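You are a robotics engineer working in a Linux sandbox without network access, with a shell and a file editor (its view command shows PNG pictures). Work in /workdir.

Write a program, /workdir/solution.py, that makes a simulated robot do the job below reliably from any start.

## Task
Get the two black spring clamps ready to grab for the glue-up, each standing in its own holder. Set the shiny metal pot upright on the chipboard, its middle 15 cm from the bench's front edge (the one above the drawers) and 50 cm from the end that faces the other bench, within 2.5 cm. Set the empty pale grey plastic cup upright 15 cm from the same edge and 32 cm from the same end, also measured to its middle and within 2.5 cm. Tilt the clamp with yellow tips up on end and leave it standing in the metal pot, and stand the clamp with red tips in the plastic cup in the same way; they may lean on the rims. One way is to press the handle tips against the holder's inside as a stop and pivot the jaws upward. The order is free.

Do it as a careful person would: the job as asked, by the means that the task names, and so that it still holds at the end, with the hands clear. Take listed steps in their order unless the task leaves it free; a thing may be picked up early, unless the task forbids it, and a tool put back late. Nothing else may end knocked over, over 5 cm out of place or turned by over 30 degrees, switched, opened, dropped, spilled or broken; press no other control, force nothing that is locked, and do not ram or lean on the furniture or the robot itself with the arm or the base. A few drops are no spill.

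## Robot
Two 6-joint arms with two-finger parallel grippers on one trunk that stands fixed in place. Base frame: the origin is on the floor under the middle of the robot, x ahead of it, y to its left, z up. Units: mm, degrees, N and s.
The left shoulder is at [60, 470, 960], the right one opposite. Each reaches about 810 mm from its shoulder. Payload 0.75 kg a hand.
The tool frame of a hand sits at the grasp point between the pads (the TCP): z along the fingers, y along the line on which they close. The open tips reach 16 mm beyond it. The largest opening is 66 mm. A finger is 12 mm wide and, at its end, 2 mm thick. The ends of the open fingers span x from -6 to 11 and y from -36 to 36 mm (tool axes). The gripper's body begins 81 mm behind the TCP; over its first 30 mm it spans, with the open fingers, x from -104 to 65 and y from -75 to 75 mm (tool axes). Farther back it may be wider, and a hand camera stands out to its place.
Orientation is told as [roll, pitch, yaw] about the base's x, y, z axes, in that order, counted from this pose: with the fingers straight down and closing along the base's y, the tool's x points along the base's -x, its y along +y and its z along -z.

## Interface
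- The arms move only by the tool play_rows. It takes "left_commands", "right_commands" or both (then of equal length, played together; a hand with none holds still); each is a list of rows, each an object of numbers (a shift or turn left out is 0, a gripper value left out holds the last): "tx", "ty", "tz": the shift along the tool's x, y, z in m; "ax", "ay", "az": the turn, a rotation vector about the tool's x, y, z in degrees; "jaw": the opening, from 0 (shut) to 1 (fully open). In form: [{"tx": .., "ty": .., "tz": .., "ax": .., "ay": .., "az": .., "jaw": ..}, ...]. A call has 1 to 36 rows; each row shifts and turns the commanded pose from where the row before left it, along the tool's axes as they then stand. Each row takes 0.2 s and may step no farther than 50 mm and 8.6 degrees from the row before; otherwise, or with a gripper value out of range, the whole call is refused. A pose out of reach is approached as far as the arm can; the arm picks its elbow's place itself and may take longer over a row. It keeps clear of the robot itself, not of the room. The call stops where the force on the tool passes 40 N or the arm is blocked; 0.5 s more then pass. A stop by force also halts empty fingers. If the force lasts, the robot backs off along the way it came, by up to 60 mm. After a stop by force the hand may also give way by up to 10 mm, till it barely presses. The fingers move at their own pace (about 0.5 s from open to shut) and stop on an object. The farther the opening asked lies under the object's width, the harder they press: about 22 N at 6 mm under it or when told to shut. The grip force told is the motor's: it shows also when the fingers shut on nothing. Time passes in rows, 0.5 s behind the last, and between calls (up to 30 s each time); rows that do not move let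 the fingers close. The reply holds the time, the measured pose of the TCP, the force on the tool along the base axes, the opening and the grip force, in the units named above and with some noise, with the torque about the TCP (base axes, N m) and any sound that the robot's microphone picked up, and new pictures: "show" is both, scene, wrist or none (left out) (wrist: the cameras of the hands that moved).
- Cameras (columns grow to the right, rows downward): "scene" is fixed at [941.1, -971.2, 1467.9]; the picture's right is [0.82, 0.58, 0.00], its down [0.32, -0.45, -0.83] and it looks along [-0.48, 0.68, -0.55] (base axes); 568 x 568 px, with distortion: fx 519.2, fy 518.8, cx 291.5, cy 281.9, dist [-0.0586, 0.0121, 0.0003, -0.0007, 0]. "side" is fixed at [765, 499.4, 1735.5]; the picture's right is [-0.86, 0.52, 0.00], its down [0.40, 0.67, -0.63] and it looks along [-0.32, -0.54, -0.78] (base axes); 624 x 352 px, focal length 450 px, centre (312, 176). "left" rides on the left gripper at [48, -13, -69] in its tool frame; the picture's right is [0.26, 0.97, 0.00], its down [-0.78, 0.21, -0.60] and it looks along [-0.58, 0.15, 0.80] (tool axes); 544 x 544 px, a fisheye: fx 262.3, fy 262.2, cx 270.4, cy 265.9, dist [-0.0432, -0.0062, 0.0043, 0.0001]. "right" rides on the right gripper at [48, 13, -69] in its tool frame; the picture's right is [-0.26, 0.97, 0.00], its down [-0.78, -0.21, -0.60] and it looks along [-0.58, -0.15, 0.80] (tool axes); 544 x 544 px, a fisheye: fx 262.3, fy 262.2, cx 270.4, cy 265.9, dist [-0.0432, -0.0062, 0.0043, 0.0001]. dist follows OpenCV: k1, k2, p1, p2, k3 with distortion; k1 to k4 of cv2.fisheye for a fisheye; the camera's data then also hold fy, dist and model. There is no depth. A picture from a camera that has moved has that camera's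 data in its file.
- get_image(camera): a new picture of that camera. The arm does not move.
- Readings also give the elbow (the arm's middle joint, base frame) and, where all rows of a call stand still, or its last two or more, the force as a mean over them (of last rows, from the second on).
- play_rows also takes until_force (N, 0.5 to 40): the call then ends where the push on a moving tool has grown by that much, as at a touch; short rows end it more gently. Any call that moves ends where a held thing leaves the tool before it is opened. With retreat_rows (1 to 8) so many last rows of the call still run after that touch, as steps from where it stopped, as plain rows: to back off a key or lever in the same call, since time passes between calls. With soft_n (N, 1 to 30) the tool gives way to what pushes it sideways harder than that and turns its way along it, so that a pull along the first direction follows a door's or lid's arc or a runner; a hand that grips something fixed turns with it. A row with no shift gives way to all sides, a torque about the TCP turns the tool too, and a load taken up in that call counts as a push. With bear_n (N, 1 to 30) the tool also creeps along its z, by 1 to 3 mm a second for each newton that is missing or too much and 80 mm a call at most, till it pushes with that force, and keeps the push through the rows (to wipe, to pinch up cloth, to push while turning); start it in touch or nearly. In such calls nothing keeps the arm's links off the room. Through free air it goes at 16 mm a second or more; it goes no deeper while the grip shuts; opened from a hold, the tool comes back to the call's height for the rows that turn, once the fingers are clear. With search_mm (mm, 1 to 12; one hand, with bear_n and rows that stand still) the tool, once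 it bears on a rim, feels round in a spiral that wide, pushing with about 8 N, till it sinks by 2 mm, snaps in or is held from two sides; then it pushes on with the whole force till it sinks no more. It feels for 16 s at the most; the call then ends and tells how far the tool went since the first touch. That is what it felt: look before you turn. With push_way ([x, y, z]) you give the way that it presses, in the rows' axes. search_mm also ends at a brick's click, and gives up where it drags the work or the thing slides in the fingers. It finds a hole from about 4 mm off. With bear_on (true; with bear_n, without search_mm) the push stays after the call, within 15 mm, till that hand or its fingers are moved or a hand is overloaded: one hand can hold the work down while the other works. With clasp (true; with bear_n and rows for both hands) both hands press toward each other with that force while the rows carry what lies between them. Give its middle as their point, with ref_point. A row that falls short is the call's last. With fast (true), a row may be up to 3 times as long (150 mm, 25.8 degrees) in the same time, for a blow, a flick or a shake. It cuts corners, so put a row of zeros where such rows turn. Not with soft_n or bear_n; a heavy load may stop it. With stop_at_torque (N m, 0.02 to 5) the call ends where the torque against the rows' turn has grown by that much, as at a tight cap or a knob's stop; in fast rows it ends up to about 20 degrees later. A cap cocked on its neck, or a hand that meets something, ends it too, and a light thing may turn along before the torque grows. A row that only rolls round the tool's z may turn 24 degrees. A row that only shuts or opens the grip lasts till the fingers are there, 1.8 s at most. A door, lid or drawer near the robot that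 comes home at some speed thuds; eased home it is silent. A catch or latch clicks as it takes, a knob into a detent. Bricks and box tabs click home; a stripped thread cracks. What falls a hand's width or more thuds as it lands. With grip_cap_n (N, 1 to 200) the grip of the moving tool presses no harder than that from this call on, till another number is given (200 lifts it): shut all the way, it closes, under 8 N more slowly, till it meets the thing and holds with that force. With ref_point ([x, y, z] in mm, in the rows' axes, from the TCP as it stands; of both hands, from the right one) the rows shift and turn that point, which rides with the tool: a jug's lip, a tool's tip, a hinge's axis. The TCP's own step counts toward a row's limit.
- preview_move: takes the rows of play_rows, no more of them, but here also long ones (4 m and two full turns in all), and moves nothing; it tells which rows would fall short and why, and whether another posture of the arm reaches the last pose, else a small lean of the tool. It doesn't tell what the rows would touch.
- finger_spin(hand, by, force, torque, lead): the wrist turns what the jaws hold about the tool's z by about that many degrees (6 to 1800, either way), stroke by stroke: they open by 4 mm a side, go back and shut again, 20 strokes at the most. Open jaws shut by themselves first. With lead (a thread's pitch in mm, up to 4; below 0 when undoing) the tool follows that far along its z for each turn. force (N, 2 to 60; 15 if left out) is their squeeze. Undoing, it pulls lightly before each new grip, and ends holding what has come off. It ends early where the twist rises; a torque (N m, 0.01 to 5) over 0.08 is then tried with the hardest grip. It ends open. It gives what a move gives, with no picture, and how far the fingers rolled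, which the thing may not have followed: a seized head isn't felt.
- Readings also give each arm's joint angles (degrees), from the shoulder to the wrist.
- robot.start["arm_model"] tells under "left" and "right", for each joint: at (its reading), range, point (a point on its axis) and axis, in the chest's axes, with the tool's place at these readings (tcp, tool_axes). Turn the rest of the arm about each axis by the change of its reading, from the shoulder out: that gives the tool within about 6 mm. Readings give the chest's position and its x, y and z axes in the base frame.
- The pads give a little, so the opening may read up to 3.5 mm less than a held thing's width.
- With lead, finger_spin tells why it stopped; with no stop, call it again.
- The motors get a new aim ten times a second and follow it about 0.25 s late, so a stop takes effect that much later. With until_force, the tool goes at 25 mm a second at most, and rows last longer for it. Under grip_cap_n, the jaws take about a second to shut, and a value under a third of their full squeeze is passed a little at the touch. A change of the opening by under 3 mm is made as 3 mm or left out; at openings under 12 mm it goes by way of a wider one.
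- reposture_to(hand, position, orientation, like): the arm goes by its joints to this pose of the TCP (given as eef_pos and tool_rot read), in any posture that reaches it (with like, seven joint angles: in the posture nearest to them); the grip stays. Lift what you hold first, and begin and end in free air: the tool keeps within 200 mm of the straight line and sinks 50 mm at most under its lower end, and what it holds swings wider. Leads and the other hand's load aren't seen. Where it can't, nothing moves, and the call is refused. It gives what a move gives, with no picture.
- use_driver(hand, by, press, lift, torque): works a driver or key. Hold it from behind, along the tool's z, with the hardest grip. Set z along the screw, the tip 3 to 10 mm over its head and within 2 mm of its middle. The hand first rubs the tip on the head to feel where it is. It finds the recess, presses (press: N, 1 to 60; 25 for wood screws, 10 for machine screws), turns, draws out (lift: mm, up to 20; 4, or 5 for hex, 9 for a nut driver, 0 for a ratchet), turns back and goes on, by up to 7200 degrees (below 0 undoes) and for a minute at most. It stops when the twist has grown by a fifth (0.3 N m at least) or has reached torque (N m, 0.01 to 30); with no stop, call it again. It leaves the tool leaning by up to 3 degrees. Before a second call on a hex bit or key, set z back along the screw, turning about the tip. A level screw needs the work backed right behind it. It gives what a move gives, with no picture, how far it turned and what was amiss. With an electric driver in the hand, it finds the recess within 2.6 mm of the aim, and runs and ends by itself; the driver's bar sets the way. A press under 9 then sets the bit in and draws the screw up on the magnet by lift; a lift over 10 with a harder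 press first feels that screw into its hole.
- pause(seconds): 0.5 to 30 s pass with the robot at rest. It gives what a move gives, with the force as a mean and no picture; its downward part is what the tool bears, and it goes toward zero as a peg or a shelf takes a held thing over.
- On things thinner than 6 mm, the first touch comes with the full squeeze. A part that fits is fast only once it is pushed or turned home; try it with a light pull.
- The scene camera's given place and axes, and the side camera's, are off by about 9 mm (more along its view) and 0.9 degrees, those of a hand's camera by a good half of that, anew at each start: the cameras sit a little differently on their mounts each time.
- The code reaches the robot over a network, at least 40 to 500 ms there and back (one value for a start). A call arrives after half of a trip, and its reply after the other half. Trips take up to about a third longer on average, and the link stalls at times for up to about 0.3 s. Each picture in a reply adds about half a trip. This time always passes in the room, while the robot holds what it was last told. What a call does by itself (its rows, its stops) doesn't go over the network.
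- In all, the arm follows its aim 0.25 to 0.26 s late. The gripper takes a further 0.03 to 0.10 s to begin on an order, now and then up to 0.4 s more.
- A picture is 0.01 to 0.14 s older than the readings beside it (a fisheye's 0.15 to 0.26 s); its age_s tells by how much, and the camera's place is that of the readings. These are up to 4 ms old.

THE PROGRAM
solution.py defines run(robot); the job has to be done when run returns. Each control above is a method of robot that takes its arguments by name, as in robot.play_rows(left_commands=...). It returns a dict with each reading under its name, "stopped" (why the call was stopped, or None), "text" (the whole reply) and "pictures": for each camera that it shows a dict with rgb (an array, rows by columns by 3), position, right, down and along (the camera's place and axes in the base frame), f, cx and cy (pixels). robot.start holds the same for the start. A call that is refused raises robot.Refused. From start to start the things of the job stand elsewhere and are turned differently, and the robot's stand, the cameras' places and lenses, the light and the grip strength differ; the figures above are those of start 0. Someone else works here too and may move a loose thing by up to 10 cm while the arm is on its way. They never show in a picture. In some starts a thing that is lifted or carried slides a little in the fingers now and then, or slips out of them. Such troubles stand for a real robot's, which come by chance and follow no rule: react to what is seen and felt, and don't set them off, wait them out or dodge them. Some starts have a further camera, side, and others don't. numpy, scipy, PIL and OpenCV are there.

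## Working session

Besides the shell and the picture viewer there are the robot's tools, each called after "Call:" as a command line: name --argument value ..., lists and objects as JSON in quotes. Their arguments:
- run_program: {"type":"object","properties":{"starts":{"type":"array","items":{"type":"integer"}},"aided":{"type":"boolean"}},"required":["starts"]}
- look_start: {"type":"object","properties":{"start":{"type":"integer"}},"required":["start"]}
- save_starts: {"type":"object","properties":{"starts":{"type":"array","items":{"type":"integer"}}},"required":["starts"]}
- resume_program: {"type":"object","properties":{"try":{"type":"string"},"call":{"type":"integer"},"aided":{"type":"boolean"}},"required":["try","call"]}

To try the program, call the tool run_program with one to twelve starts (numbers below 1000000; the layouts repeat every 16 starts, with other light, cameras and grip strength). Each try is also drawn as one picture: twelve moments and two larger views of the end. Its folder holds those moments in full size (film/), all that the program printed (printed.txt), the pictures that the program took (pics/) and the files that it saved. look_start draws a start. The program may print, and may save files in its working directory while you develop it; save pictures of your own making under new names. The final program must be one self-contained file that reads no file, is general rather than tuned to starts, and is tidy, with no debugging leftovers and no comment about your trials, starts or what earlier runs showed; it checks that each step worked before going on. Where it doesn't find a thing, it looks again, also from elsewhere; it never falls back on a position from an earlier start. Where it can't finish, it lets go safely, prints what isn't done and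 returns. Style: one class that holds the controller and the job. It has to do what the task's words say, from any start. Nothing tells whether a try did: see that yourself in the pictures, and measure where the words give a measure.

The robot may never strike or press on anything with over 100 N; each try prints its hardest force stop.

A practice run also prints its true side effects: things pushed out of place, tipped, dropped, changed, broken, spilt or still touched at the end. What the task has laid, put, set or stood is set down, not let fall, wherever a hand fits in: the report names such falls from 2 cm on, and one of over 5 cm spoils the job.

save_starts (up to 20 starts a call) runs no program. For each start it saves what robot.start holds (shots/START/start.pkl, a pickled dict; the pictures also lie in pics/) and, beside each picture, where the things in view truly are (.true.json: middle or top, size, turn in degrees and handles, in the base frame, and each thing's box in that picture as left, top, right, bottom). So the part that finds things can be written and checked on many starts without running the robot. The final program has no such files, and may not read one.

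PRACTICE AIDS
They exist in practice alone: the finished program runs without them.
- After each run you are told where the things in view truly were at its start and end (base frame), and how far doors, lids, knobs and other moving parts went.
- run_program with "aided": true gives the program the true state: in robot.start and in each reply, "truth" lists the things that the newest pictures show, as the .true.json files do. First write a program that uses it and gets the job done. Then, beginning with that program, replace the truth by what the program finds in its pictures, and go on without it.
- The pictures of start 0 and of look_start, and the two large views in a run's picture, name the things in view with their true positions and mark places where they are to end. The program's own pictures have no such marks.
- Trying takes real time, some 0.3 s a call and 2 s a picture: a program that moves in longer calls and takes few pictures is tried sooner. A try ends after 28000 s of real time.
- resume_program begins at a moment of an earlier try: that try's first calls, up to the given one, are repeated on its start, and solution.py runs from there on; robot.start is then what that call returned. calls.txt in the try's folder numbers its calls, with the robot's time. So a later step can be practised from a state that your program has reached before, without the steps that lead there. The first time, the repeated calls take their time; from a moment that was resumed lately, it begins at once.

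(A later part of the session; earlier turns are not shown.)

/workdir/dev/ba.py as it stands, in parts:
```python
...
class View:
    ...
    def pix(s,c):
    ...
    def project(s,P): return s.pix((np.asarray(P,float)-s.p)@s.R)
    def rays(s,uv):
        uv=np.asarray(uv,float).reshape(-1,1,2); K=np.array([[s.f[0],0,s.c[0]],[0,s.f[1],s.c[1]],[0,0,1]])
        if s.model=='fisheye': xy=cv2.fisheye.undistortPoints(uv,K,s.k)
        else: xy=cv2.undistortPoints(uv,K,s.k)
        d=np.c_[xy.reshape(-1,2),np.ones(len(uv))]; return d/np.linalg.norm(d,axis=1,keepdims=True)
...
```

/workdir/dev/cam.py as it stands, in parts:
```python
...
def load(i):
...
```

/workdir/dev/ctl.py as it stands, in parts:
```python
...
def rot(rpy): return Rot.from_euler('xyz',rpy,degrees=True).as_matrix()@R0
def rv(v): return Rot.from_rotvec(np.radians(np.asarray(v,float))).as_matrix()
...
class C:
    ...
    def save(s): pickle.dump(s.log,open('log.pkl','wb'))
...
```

Call:
run_program --starts '[4]' --aided true

```text
start 4: the program ran to its end; ended at 16 s after 6 calls; force stops 2, the hardest at 48 N; side effects: none; picture: runs/004_start4/film.png
truly, at the start (base frame, mm): oil pot middle [433.0, -157.0, 890.0], turned -25.0 degrees; chipboard outfeed top [385.0, -105.0, 860.0], turned 90.0 degrees; mixing cup middle [504.0, 167.0, 890.0], turned 19.0 degrees; spring clamp middle [306.0, -285.0, 873.0], turned 164.0 degrees; spring clamp middle [370.0, 277.0, 872.0], turned -175.0 degrees; short lattice strip middle [572.0, 113.0, 862.0], turned 89.0 degrees; short lattice strip middle [613.0, 123.0, 862.0], turned 94.0 degrees; sanding block middle [630.0, 295.0, 875.0], turned -174.0 degrees; glue brush middle [665.0, 250.0, 865.0], turned 178.0 degrees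; short lattice strip middle [654.0, 114.0, 862.0], turned 94.0 degrees; short lattice strip middle [626.0, -210.0, 867.0], turned 90.0 degrees; pencil middle [671.0, 215.0, 864.0], turned 174.0 degrees
truly, at the end (base frame, mm): oil pot middle [433.0, -157.0, 890.0], turned -25.0 degrees; chipboard outfeed top [385.0, -105.0, 860.0], turned 90.0 degrees; mixing cup middle [504.0, 167.0, 890.0], turned 19.0 degrees; spring clamp middle [316.0, -270.0, 873.0], turned 167.0 degrees; spring clamp middle [370.0, 277.0, 872.0], turned -175.0 degrees; short lattice strip middle [626.0, -210.0, 867.0], turned 90.0 degrees; short lattice strip middle [661.0, -210.0, 867.0], turned 90.0 degrees; short lattice strip middle [695.0, -210.0, 867.0], turned 90.0 degrees; long lattice strip middle [730.0, -192.0, 867.0], turned -180.0 degrees; short lattice strip middle [730.0, -210.0, 867.0], turned 90.0 degrees; short lattice strip middle [572.0, 113.0, 862.0], turned 89.0 degrees; long lattice strip middle [730.0, -227.0, 867.0], turned -180.0 degrees; long lattice strip middle [710.0, -28.0, 862.0], turned 179.0 degrees; long lattice strip middle [704.0, 12.0, 862.0], turned -178.0 degrees; smudged stile middle [750.0, -105.0, 866.0], turned -92.0 degrees; short lattice strip middle [613.0, 123.0, 862.0], turned 94.0 degrees
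truly, parts that move: top bench drawer slides from 0 (shut) to 380 (open) mm: 0 at the start, 0 to 0 on the way, 0 at the end
0.8191520442889918
1 r cmd [ 293. -257.  968.] err [ 2.3  1.3 -4.5] [-0.5  0.4 -0.2] F [6.7, 13.6, 0.5] w 66.0 0.1 q [ 63.  -9. 126. -39.  62.  98.] 
2 r cmd [ 293. -257.  913.] err [2.3 3.5 8.2] [ 1.1 -0.4 -0.1] F [0.3, 1.9, 8.1] w 66.0 0.0 q [ 63.  -5. 131. -44.  54. 106.] 
3 r cmd [ 293. -257.  878.] err [ 3.6  4.2 21.3] [ 1.  -2.   0.9] F [-2.1, -0.9, 4.4] w 66.0 0.0 q [ 64.  -2. 134. -49.  50. 113.] ['stops so far: 1, the hardest at 40 N', 'stopped in row 7 (right hand): the force on the tool passed its limit at 40 N (the readings are from after the stop); the commanded pose is now the measured one']
4 r cmd [ 293. -257.  878.] err [ 7.5  4.3 21.3] [ 1.3 -2.6  1.1] F [0.6, -1.2, -1.5] w 40.1 0.0 q [ 63.  -2. 134. -50.  49. 113.] ['stops so far: 2, the hardest at 48 N', 'stopped in row 3 (right hand): the force on the tool passed its limit at 48 N (the readings are from after the stop); the commanded pose is now the measured one']
5 r cmd [ 293. -257. 1008.] err [-2.6 -3.2 -9.7] [-1.5  1.   0.1] F [2.0, 0.6, -9.7] w 40.0 0.0 q [ 63. -12. 122. -37.  69.  92.] ['stops so far: 2, the hardest at 48 N']
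{'name': 'spring clamp', 'centre': [316.0, -270.0, 873.0], 'size': [152.0, 43.0, 23.0], 'yaw': 167.0, 'tilt': 2, 'foot_top_z': [860.0, 886.0], 'handles': [[356.0, -257.0, 872.0]]}
-120 [ 38.  -3. 113.  19.  16. 158.]
-105 [ 31.  -1. 111.  53.  29. 114.]
-90 [ 25.   4. 105.  59.  46.  98.]
-75 [22. 10. 96. 59. 62. 89.]
-60 [20. 18. 85. 57. 77. 83.]
-45 [21. 26. 72. 54. 92. 78.]
-30 [ 22.  36.  56.  53. 107.  76.]
-15 [ 24.  49.  32.  54. 124.  77.]
135 [ 57.  41.  46. -52. 114. -75.]
150 [ 59.  31.  65. -53.  99. -77.]
165 [ 60.  22.  79. -55.  84. -81.]
6 r cmd [ 433. -157. 1045.] err [-1.1 -2.2 -0.5] [-0.3  0.3 -0. ] F [-16.6, -5.8, -3.3] w 40.0 0.0 q [20. 18. 86. 56. 78. 83.] ['stops so far: 2, the hardest at 48 N']
{'name': 'spring clamp', 'centre': [316.0, -270.0, 873.0], 'size': [152.0, 43.0, 23.0], 'yaw': 167.0, 'tilt': 2, 'foot_top_z': [860.0, 886.0], 'handles': [[356.0, -257.0, 872.0]]}
```

```bash
cd /workdir; ls runs/004_start4/film; python3 -c "
from PIL import Image
im=Image.new('RGB',(1300,650))
im.paste(Image.open('runs/004_start4/pics/003_scene.png').crop((60,120,360,420)).resize((650,650),Image.BICUBIC),(0,0))
im.paste(Image.open('runs/004_start4/pics/003_right.png'),(650,0))
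im.save('/tmp/a.png')"
```

```text
00_0s.png
01_0s.png
02_6s.png
03_6s.png
04_8s.png
05_8s.png
06_10s.png
07_10s.png
08_15s.png
09_15s.png
10_16s.png
11_16s.png
```

View /tmp/a.png

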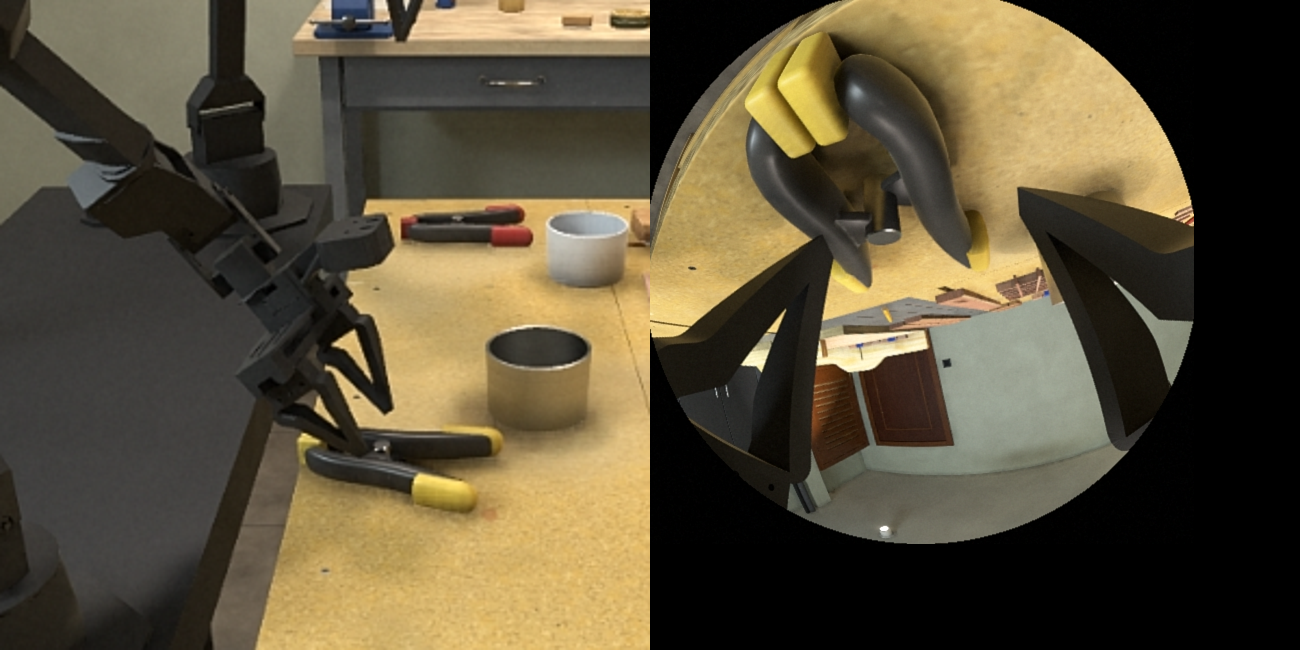

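```bash
cd /workdir; cat > /tmp/h.py <<'E'
import sys; sys.path.insert(0,'dev')
from ba import *
from cam import load
from ctl import rot
from PIL import Image
rows=[]
for h in ('left','right'):
  r=[]
  for i in (1,3,5):
    s,T=load(i); v=View(s['pictures'][h]); p=np.array(s[h+'_eef_pos']); R=rot(s[h+'_tool_rot'])
    print(h,i,((v.p-p)@R).round(1),(R.T@v.R).round(3).ravel(),v.f,v.c,v.k)
    im=cv2.resize(v.rgb[150:330,110:430],None,fx=1.6,fy=1.6,interpolation=cv2.INTER_CUBIC)
    im=(255*(im/255.)**.6).astype(np.uint8)
    for y in (-33,33):
        pts=np.array([[6,y,16],[-6,y,16],[-6,y,-10],[6,y,-10]])@R.T+p
        uv=(v.project(pts)-[110,150]+.5)*1.6-.5
        cv2.polylines(im,[np.round(uv*16).astype(np.int32)],True,(255,0,255),1,cv2.LINE_AA,4)
    r.append(im)
  rows.append(np.hstack(r))
Image.fromarray(np.vstack(rows)).save('/tmp/a.png')
E
python3 /tmp/h.py
```

```text
left 1 [ 48.2 -13.2 -69.5] [ 0.257 -0.776 -0.576  0.966  0.206  0.153 -0.    -0.596  0.803] [262.3 262.2] [270.4 265.9] [-0.0432 -0.0062  0.0043  0.0001]
left 3 [ 48.3 -12.2 -69.4] [ 0.258 -0.776 -0.576  0.966  0.208  0.152  0.001 -0.596  0.803] [262.3 262.2] [270.4 265.9] [-0.0432 -0.0062  0.0043  0.0001]
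left 5 [ 49.3 -13.6 -67.4] [ 0.256 -0.777 -0.575  0.967  0.205  0.154 -0.002 -0.595  0.804] [262.3 262.2] [270.4 265.9] [-0.0432 -0.0062  0.0043  0.0001]
right 1 [ 49.   11.9 -68.9] [-0.256 -0.776 -0.576  0.967 -0.205 -0.152 -0.    -0.596  0.803] [262.3 262.2] [270.4 265.9] [-0.0432 -0.0062  0.0043  0.0001]
right 3 [ 48.9  12.8 -69.7] [-0.255 -0.776 -0.577  0.967 -0.204 -0.153  0.001 -0.597  0.803] [262.3 262.2] [270.4 265.9] [-0.0432 -0.0062  0.0043  0.0001]
right 5 [ 46.9  12.4 -69.5] [-0.255 -0.777 -0.576  0.967 -0.205 -0.152  0.    -0.595  0.803] [262.3 262.2] [270.4 265.9] [-0.0432 -0.0062  0.0043  0.0001]
```

View /tmp/a.png

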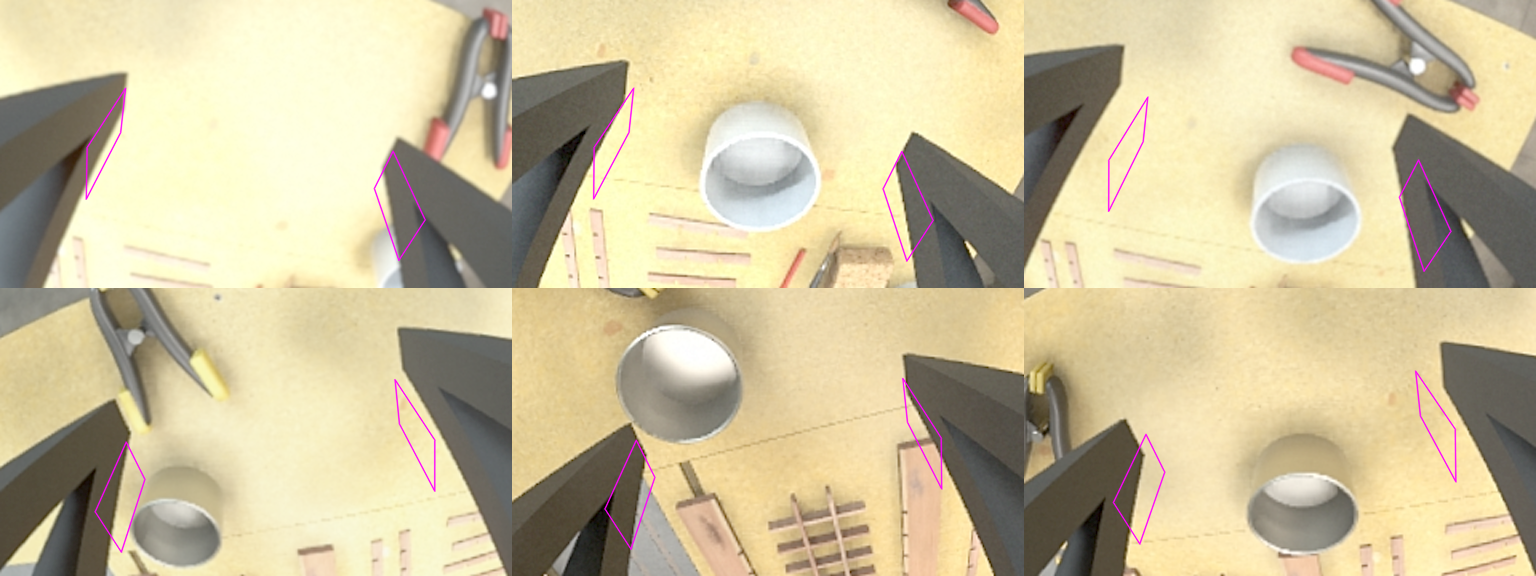

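Call:
save_starts --starts '[16,17,18,19,20,21,22,23,24,25,26,27,28,29,30,31,32,33,34,35]'

```text
shots/16: start.pkl, pics/000_scene.true.json, pics/000_right.true.json, pics/000_left.true.json, pics/000_side.true.json
shots/17: start.pkl, pics/000_scene.true.json, pics/000_right.true.json, pics/000_left.true.json, pics/000_side.true.json
shots/18: start.pkl, pics/000_scene.true.json, pics/000_right.true.json, pics/000_left.true.json, pics/000_side.true.json
shots/19: start.pkl, pics/000_scene.true.json, pics/000_right.true.json, pics/000_left.true.json, pics/000_side.true.json
shots/20: start.pkl, pics/000_scene.true.json, pics/000_right.true.json, pics/000_left.true.json, pics/000_side.true.json
shots/21: start.pkl, pics/000_scene.true.json, pics/000_right.true.json, pics/000_left.true.json, pics/000_side.true.json
shots/22: start.pkl, pics/000_scene.true.json, pics/000_right.true.json, pics/000_left.true.json, pics/000_side.true.json
shots/23: start.pkl, pics/000_scene.true.json, pics/000_right.true.json, pics/000_left.true.json, pics/000_side.true.json
shots/24: start.pkl, pics/000_scene.true.json, pics/000_right.true.json, pics/000_left.true.json, pics/000_side.true.json
shots/25: start.pkl, pics/000_scene.true.json, pics/000_right.true.json, pics/000_left.true.json, pics/000_side.true.json
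shots/26: start.pkl, pics/000_scene.true.json, pics/000_right.true.json, pics/000_left.true.json, pics/000_side.true.json
shots/27: start.pkl, pics/000_scene.true.json, pics/000_right.true.json, pics/000_left.true.json, pics/000_side.true.json
shots/28: start.pkl, pics/000_scene.true.json, pics/000_right.true.json, pics/000_left.true.json, pics/000_side.true.json
shots/29: start.pkl, pics/000_scene.true.json, pics/000_right.true.json, pics/000_left.true.json, pics/000_side.true.json
shots/30: start.pkl, pics/000_scene.true.json, pics/000_right.true.json, pics/000_left.true.json, pics/000_side.true.json
shots/31: start.pkl, pics/000_scene.true.json, pics/000_right.true.json, pics/000_left.true.json, pics/000_side.true.json
shots/32: start.pkl, pics/000_scene.true.json, pics/000_right.true.json, pics/000_left.true.json, pics/000_side.true.json
shots/33: start.pkl, pics/000_scene.true.json, pics/000_right.true.json, pics/000_left.true.json, pics/000_side.true.json
shots/34: start.pkl, pics/000_scene.true.json, pics/000_right.true.json, pics/000_left.true.json, pics/000_side.true.json
shots/35: start.pkl, pics/000_scene.true.json, pics/000_right.true.json, pics/000_left.true.json, pics/000_side.true.json
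```

Call:
save_starts --starts '[36,37,38,39,40,41,42,43,44,45,46,47,48,49,50,51,52,53,54,55]'

```text
shots/36: start.pkl, pics/000_scene.true.json, pics/000_right.true.json, pics/000_left.true.json, pics/000_side.true.json
shots/37: start.pkl, pics/000_scene.true.json, pics/000_right.true.json, pics/000_left.true.json, pics/000_side.true.json
shots/38: start.pkl, pics/000_scene.true.json, pics/000_right.true.json, pics/000_left.true.json, pics/000_side.true.json
shots/39: start.pkl, pics/000_scene.true.json, pics/000_right.true.json, pics/000_left.true.json, pics/000_side.true.json
shots/40: start.pkl, pics/000_scene.true.json, pics/000_right.true.json, pics/000_left.true.json, pics/000_side.true.json
shots/41: start.pkl, pics/000_scene.true.json, pics/000_right.true.json, pics/000_left.true.json, pics/000_side.true.json
shots/42: start.pkl, pics/000_scene.true.json, pics/000_right.true.json, pics/000_left.true.json, pics/000_side.true.json
shots/43: start.pkl, pics/000_scene.true.json, pics/000_right.true.json, pics/000_left.true.json, pics/000_side.true.json
shots/44: start.pkl, pics/000_scene.true.json, pics/000_right.true.json, pics/000_left.true.json, pics/000_side.true.json
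shots/45: start.pkl, pics/000_scene.true.json, pics/000_right.true.json, pics/000_left.true.json, pics/000_side.true.json
shots/46: start.pkl, pics/000_scene.true.json, pics/000_right.true.json, pics/000_left.true.json, pics/000_side.true.json
shots/47: start.pkl, pics/000_scene.true.json, pics/000_right.true.json, pics/000_left.true.json, pics/000_side.true.json
shots/48: start.pkl, pics/000_scene.true.json, pics/000_right.true.json, pics/000_left.true.json, pics/000_side.true.json
shots/49: start.pkl, pics/000_scene.true.json, pics/000_right.true.json, pics/000_left.true.json, pics/000_side.true.json
shots/50: start.pkl, pics/000_scene.true.json, pics/000_right.true.json, pics/000_left.true.json, pics/000_side.true.json
shots/51: start.pkl, pics/000_scene.true.json, pics/000_right.true.json, pics/000_left.true.json, pics/000_side.true.json
shots/52: start.pkl, pics/000_scene.true.json, pics/000_right.true.json, pics/000_left.true.json, pics/000_side.true.json
shots/53: start.pkl, pics/000_scene.true.json, pics/000_right.true.json, pics/000_left.true.json, pics/000_side.true.json
shots/54: start.pkl, pics/000_scene.true.json, pics/000_right.true.json, pics/000_left.true.json, pics/000_side.true.json
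shots/55: start.pkl, pics/000_scene.true.json, pics/000_right.true.json, pics/000_left.true.json, pics/000_side.true.json
```

```bash
cd /workdir; cat > /tmp/h.py <<'E'
import sys; sys.path.insert(0,'dev')
from cam import load
import numpy as np, cv2
from PIL import Image
for i in (0,16,32,48,1,17,33,49):
    s,T=load(i); print(i,{c:(p['rgb'].shape[:2],p['position'].tolist(),p['f'],p['cx']) for c,p in s['pictures'].items()},T['pot']['centre'])
rows=[]
for j in range(4):
    rows.append(np.hstack([cv2.resize(load(16+j*6+k)[0]['pictures']['left' if k%2 else 'right']['rgb'],(260,260),interpolation=cv2.INTER_AREA) for k in range(6)]))
Image.fromarray(np.vstack(rows)).save('/tmp/a.png')
E
python3 /tmp/h.py
```

```text
0 {'scene': ((568, 568), [941.1, -971.2, 1467.9], 519.2, 291.5), 'right': ((544, 544), [211.6, -119.1, 1209.7], 262.3, 270.4), 'left': ((544, 544), [224.8, 88.8, 1175.8], 262.3, 270.4), 'side': ((352, 624), [765.0, 499.4, 1735.5], 450.2, 312.0)} [508.0, -195.0, 890.0]
16 {'scene': ((568, 568), [897.8, 616.5, 1463.8], 568.9, 291.5), 'right': ((544, 544), [216.3, -105.1, 1212.1], 262.3, 270.4), 'left': ((544, 544), [218.4, 103.0, 1175.8], 262.3, 270.4), 'side': ((352, 624), [1086.9, -729.1, 1606.2], 378.0, 312.0)} [508.0, -195.0, 890.0]
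32 {'scene': ((568, 568), [1002.4, -992.4, 1306.3], 500.5, 291.5), 'right': ((544, 544), [260.7, -727.7, 1166.9], 262.3, 270.4), 'left': ((544, 544), [220.1, 103.0, 1173.7], 262.3, 270.4), 'side': ((352, 624), [447.4, -917.8, 1802.2], 298.8, 312.0)} [508.0, -195.0, 890.0]
48 {'scene': ((568, 568), [806.0, -1129.3, 1234.7], 588.8, 291.5), 'right': ((544, 544), [261.6, -727.4, 1167.0], 262.3, 270.4), 'left': ((544, 544), [223.3, 92.2, 1175.7], 262.3, 270.4), 'side': ((352, 624), [914.9, -752.0, 1753.7], 340.8, 312.0)} [508.0, -195.0, 890.0]
1 {'scene': ((568, 568), [1259.6, -534.7, 1329.4], 416.0, 291.5), 'right': ((544, 544), [209.2, -120.0, 1200.8], 262.3, 270.4), 'left': ((544, 544), [226.6, 81.1, 1175.5], 262.3, 270.4), 'side': ((352, 624), [1093.2, -901.7, 1939.8], 426.7, 312.0)} [466.0, -272.0, 890.0]
17 {'scene': ((568, 568), [942.3, 661.9, 1237.8], 496.9, 291.5), 'right': ((544, 544), [213.4, -115.5, 1176.2], 262.3, 270.4), 'left': ((544, 544), [259.7, 163.1, 1176.5], 262.3, 270.4), 'side': ((352, 624), [1170.6, -804.2, 1947.5], 450.7, 312.0)} [466.0, -272.0, 890.0]
33 {'scene': ((568, 568), [922.9, -899.9, 1464.6], 473.3, 291.5), 'right': ((544, 544), [287.9, -702.3, 1166.7], 262.3, 270.4), 'left': ((544, 544), [221.7, 94.5, 1175.7], 262.3, 270.4), 'side': ((352, 624), [1139.8, -291.4, 2163.5], 483.6, 312.0)} [466.0, -272.0, 890.0]
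49 {'scene': ((568, 568), [705.6, 765.8, 1258.1], 612.6, 291.5), 'right': ((544, 544), [289.4, -701.0, 1166.4], 262.3, 270.4), 'left': ((544, 544), [216.7, 107.9, 1176.4], 262.3, 270.4), 'side': ((352, 624), [1009.6, -380.8, 1797.8], 434.5, 312.0)} [466.0, -272.0, 890.0]
```

View /tmp/a.png

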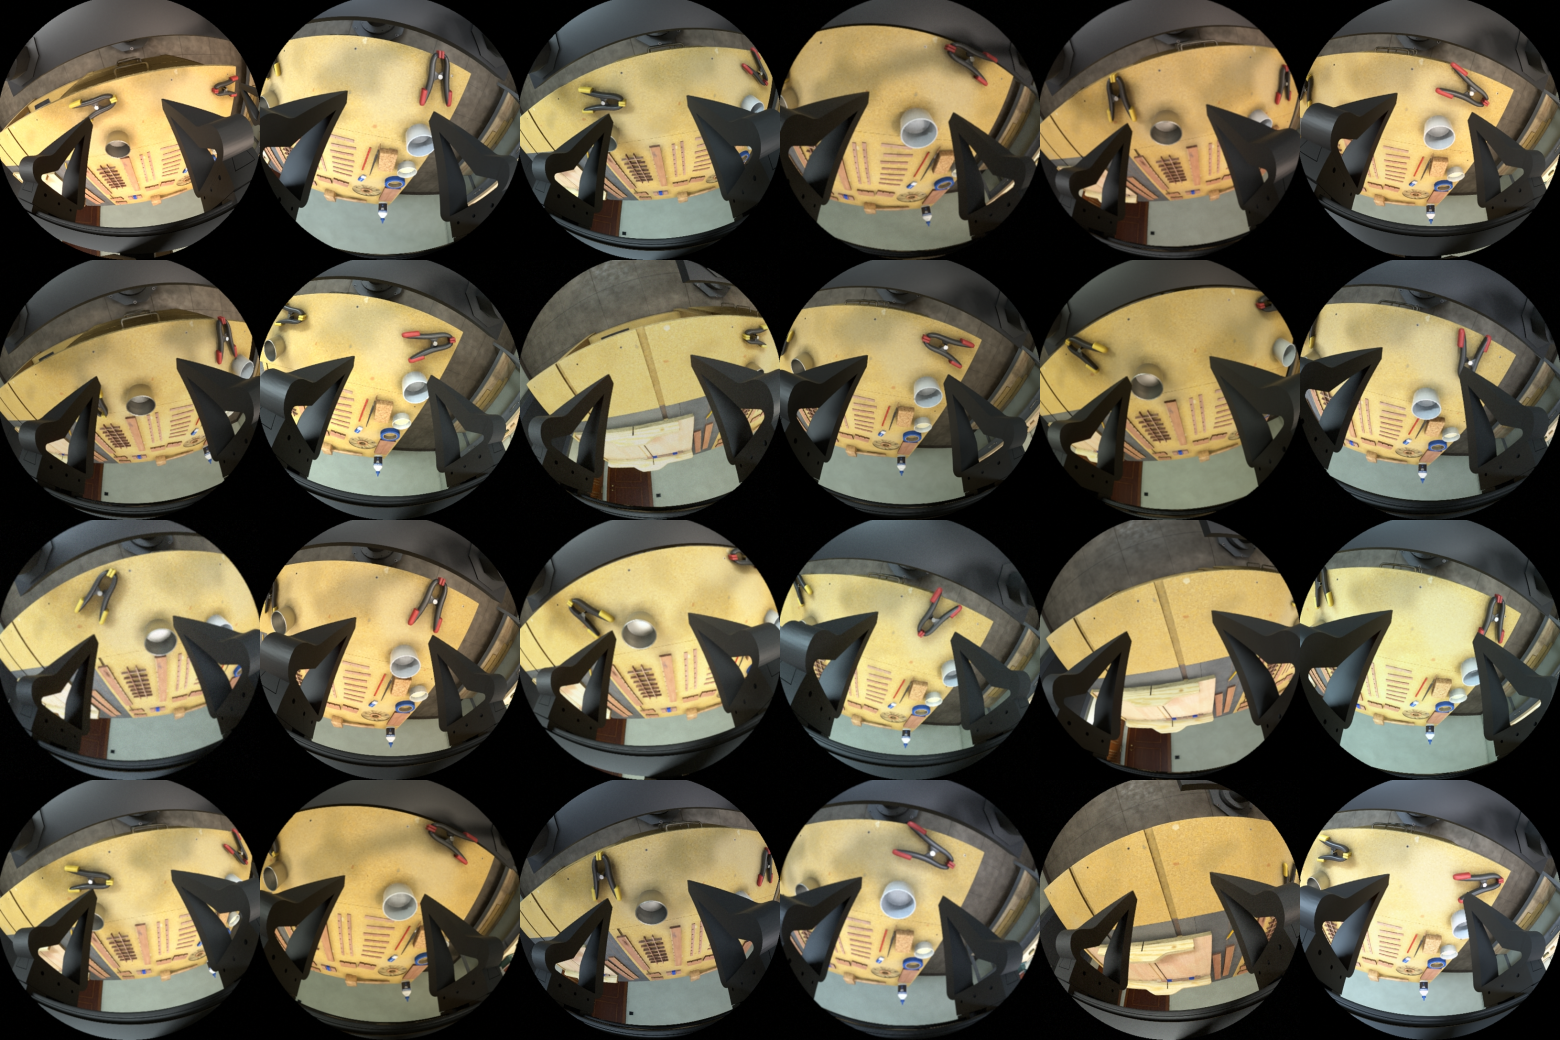

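```bash
cd /workdir; export OMP_NUM_THREADS=1 OPENBLAS_NUM_THREADS=1; cat > dev/fingerfit.py <<'E'
import sys; sys.path.insert(0,'dev')
from ba import *
from cam import load
from ctl import rot,rv,vec
from PIL import Image
from scipy.ndimage import map_coordinates
import pickle
data=[]
for i in range(56):
    s,T=load(i)
    for h in('left','right'):
        v=View(s['pictures'][h]); R=rot(s[h+'_tool_rot'])
        rgb=v.rgb; Rm=R.T@v.R; pm=(v.p-np.array(s[h+'_eef_pos']))@R
        data.append(dict(i=i,h=h,v=v,Rm=Rm,pm=pm,g=cv2.GaussianBlur(rgb[...,0].astype(np.float32),(0,0),.8),x=np.zeros(6)))
for h in('left','right'):
    d=[x for x in data if x['h']==h]; print(h,np.mean([x['pm'] for x in d],0),np.std([x['pm'] for x in d],0))
    Rm=Rot.from_matrix([x['Rm'] for x in d]).mean().as_matrix()
    for x in d: x['Rm']=Rm; x['pm']=np.array([48,13 if h=='right' else -13,-69.])
d=data[7]; v=d['v']
def back(uv,y):
    r=d['Rm']@v.rays([uv])[0]; return d['pm']+r*(y-d['pm'][1])/r[1]
G=np.array([[back((420,200),50),back((355.6,192),33),back((356,212.5),33),back((395,295),33)],[back((130,270),-45),back((185,235),-33),back((193,254),-33),back((186,320),-33)]])
print(G.round(1))
def samples(G,h):
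    S=[];D=[]
    for f in (0,1):
        for k,ts in ((0,np.linspace(.05,.92,12)),(1,np.linspace(.25,.75,4)),(2,np.linspace(.06,.95,14))):
            a,b=G[f,k],G[f,k+1]; S.append(a+ts[:,None]*(b-a)); D.append(np.tile((b-a)/np.linalg.norm(b-a)*(1 if f else -1),(len(ts),1)))
    S=np.vstack(S);D=np.vstack(D)
    if h=='left': S=S*[1,-1,1]; D=-D*[1,-1,1]
    return S,D
def proj(d,P,x): return d['v'].pix((P-d['pm']-x[:3])@(rv(x[3:])@d['Rm']))
def normals(d,S,D,x):
    uv=proj(d,S,x); t=proj(d,S+D*.1,x)-uv; t/=np.linalg.norm(t,axis=1,keepdims=True); return uv,np.c_[t[:,1],-t[:,0]]
def samp(g,uv): return map_coordinates(g,[uv[...,1],uv[...,0]],order=1,mode='nearest')
def edges(d,G,rad):
    S,D=samples(G,d['h']); uv,n=normals(d,S,D,d['x']); ts=np.arange(-rad,rad+.01,.25)
    P=uv[:,None]+ts[None,:,None]*n[:,None]; gr=samp(d['g'],P+n[:,None])-samp(d['g'],P-n[:,None])
    k=gr.argmax(1); d['obs']=(P[np.arange(len(k)),k],n,(gr.max(1)>20)&(k>0)&(k<len(ts)-1))
def resid(d,G,x):
    o,n,ok=d['obs']; return (((proj(d,samples(G,d['h'])[0],x)-o)*n).sum(1))*ok
for d in data:
    S,D=samples(G,d['h']); best=[]
    for dz in np.arange(-12,13,2.):
        x=np.r_[np.array([-.58,0,.8])*dz,0,0,0]; uv,n=normals(d,S,D,x)
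        sh=np.stack(np.meshgrid(np.arange(-44,45,2),np.arange(-44,45,2)),-1).reshape(-1,1,2)
        sc=np.clip(samp(d['g'],uv+sh+3*n)-samp(d['g'],uv+sh-3*n),-50,100).sum(1); k=sc.argmax(); best.append((sc[k],dz,uv+sh[k]))
    _,dz,uv=max(best,key=lambda b:b[0])
    d['x'][:3]=least_squares(lambda t:(proj(d,S,np.r_[t,0,0,0])-uv).ravel(),np.zeros(3)).x
SP=np.array([3.5]*3+[.35]*3)
def mk(g):
    H=G0.copy(); H[0,1]=g[0:3]; H[1,1]=g[0:3]*[1,-1,1]; H[0,2]=[g[3],33,g[4]]; H[1,2]=[g[3],-33,g[4]]
    H[0,0]=[g[5],g[6],G0[0,0,2]]; H[1,0]=[g[7],g[8],G0[1,0,2]]; H[0,3]=[g[9],33,G0[0,3,2]]; H[1,3]=[g[10],-33,G0[1,3,2]]; return H
G0=G.copy(); g=np.r_[G[0,1],G[0,2,0],G[0,2,2],G[0,0,:2],G[1,0,:2],G[0,3,0],G[1,3,0]]
for it,rad in enumerate((7,5,4,3,3,3,3,3)):
    A=np.eye(11)*1e-3;b=np.zeros(11); st=[]
    for d in data:
        edges(d,G,rad); x=d['x']; G=mk(g); r=resid(d,G,x); w=1/np.sqrt(1+(r/(rad/6))**2)/.4
        Jx=np.stack([(resid(d,G,x+1e-3*e)-r)/1e-3 for e in np.eye(6)],1)*w[:,None]
        Jg=np.stack([(resid(d,mk(g+1e-3*e),x)-r)/1e-3 for e in np.eye(11)],1)*w[:,None]
        Hi=np.linalg.inv(Jx.T@Jx+np.diag(1/SP**2)); bx=Jx.T@(r*w)+x/SP**2; B=Jg.T@Jx
        A+=Jg.T@Jg-B@Hi@B.T; b+=Jg.T@(r*w)-B@Hi@bx; st.append((Hi,bx,B)); d['r']=r
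    dg=-np.linalg.solve(A,b); g=g+dg; G=mk(g)
    for d,(Hi,bx,B) in zip(data,st): d['x']=d['x']-Hi@(bx+B.T@dg)
    print(rad,np.median([np.median(np.abs(d['r'])) for d in data]).round(3),np.max([np.median(np.abs(d['r'])) for d in data]).round(3),g.round(1))
X=np.array([d['x'] for d in data]); print(X.mean(0).round(2),X.std(0).round(2),np.abs(X).max(0).round(1)); print(G.round(1).tolist())
print(np.median([d['r'] for d in data],0).round(1))
ims=[]
for d in data[:9]:
    im=cv2.resize(d['v'].rgb[140:330,100:450],None,fx=1.4,fy=1.4,interpolation=cv2.INTER_CUBIC)
    for u in (proj(d,samples(G,d['h'])[0],d['x'])-[100,140]+.5)*1.4-.5: cv2.circle(im,tuple(np.round(u).astype(int).tolist()),1,(255,0,255),-1)
    ims.append(im)
Image.fromarray(np.vstack([np.hstack(ims[i:i+3]) for i in (0,3,6)])).save('/tmp/a.png')
E
time python3 dev/fingerfit.py
```

```text
left [ 47.70473673 -12.59662517 -69.25657135] [0.53615871 0.51914275 0.4459084 ]
right [ 47.70498397  12.77848634 -69.83253211] [0.90609945 0.88032863 0.2863044 ]
[[[ 13.7  50.   -4.2]
  [ 13.2  33.   10.4]
  [  4.   33.   13.4]
  [ -1.1  33.  -24.5]]

 [[ 13.8 -45.   -6.8]
  [  8.4 -33.   19.2]
  [ -0.5 -33.   18.2]
  [ -9.5 -33.  -10.3]]]
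7 1.313 3.25 [ 11.2  32.4  13.3  -0.4  17.1  15.6  35.1  15.  -42.   -4.8  -5.8]
5 0.75 1.0 [  9.6  33.   16.7  -0.7  17.1  14.8  38.6  14.8 -41.5  -4.9  -6.5]
4 0.25 0.25 [  9.4  33.2  17.2  -0.8  17.   14.5  40.2  14.9 -41.1  -4.9  -6.5]
3 0.25 0.25 [  9.3  33.2  17.4  -0.8  16.9  14.5  40.4  15.  -41.   -4.9  -6.5]
3 0.25 0.25 [  9.3  33.2  17.4  -0.8  16.9  14.6  40.3  15.  -41.   -4.9  -6.5]
3 0.25 0.25 [  9.3  33.2  17.4  -0.8  16.9  14.6  40.3  15.  -41.   -4.9  -6.5]
3 0.25 0.25 [  9.3  33.2  17.4  -0.8  16.9  14.6  40.3  14.9 -41.1  -4.9  -6.5]
3 0.25 0.25 [  9.3  33.2  17.4  -0.8  16.9  14.6  40.3  14.9 -41.1  -4.9  -6.5]
[-0.    0.24 -0.   -0.1  -0.   -0.04] [3.79 2.09 5.62 0.5  0.32 0.38] [12.1  5.5 14.2  1.2  1.2  0.9]
[[[14.6, 40.3, -4.2], [9.3, 33.2, 17.4], [-0.8, 33.0, 16.9], [-4.9, 33.0, -24.5]], [[14.9, -41.1, -6.8], [9.3, -33.2, 17.4], [-0.8, -33.0, 16.9], [-6.5, -33.0, -10.3]]]
[ 0.   0.   0.   0.   0.   0.   0.  -0.2  0.  -0.2 -0.2  0.2  0.   0.
  0.   0.   0.   0.   0.   0.   0.   0.   0.   0.   0.   0.   0.   0.
  0.   0.   0.   0.   0.   0.   0.   0.   0.   0.   0.   0.   0.   0.
  0.   0.   0.   0.   0.   0.   0.   0.   0.   0.   0.   0.   0.   0.
  0.   0.   0.   0. ]
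real	0m24.736s
user	0m21.499s
sys	0m2.974s
```

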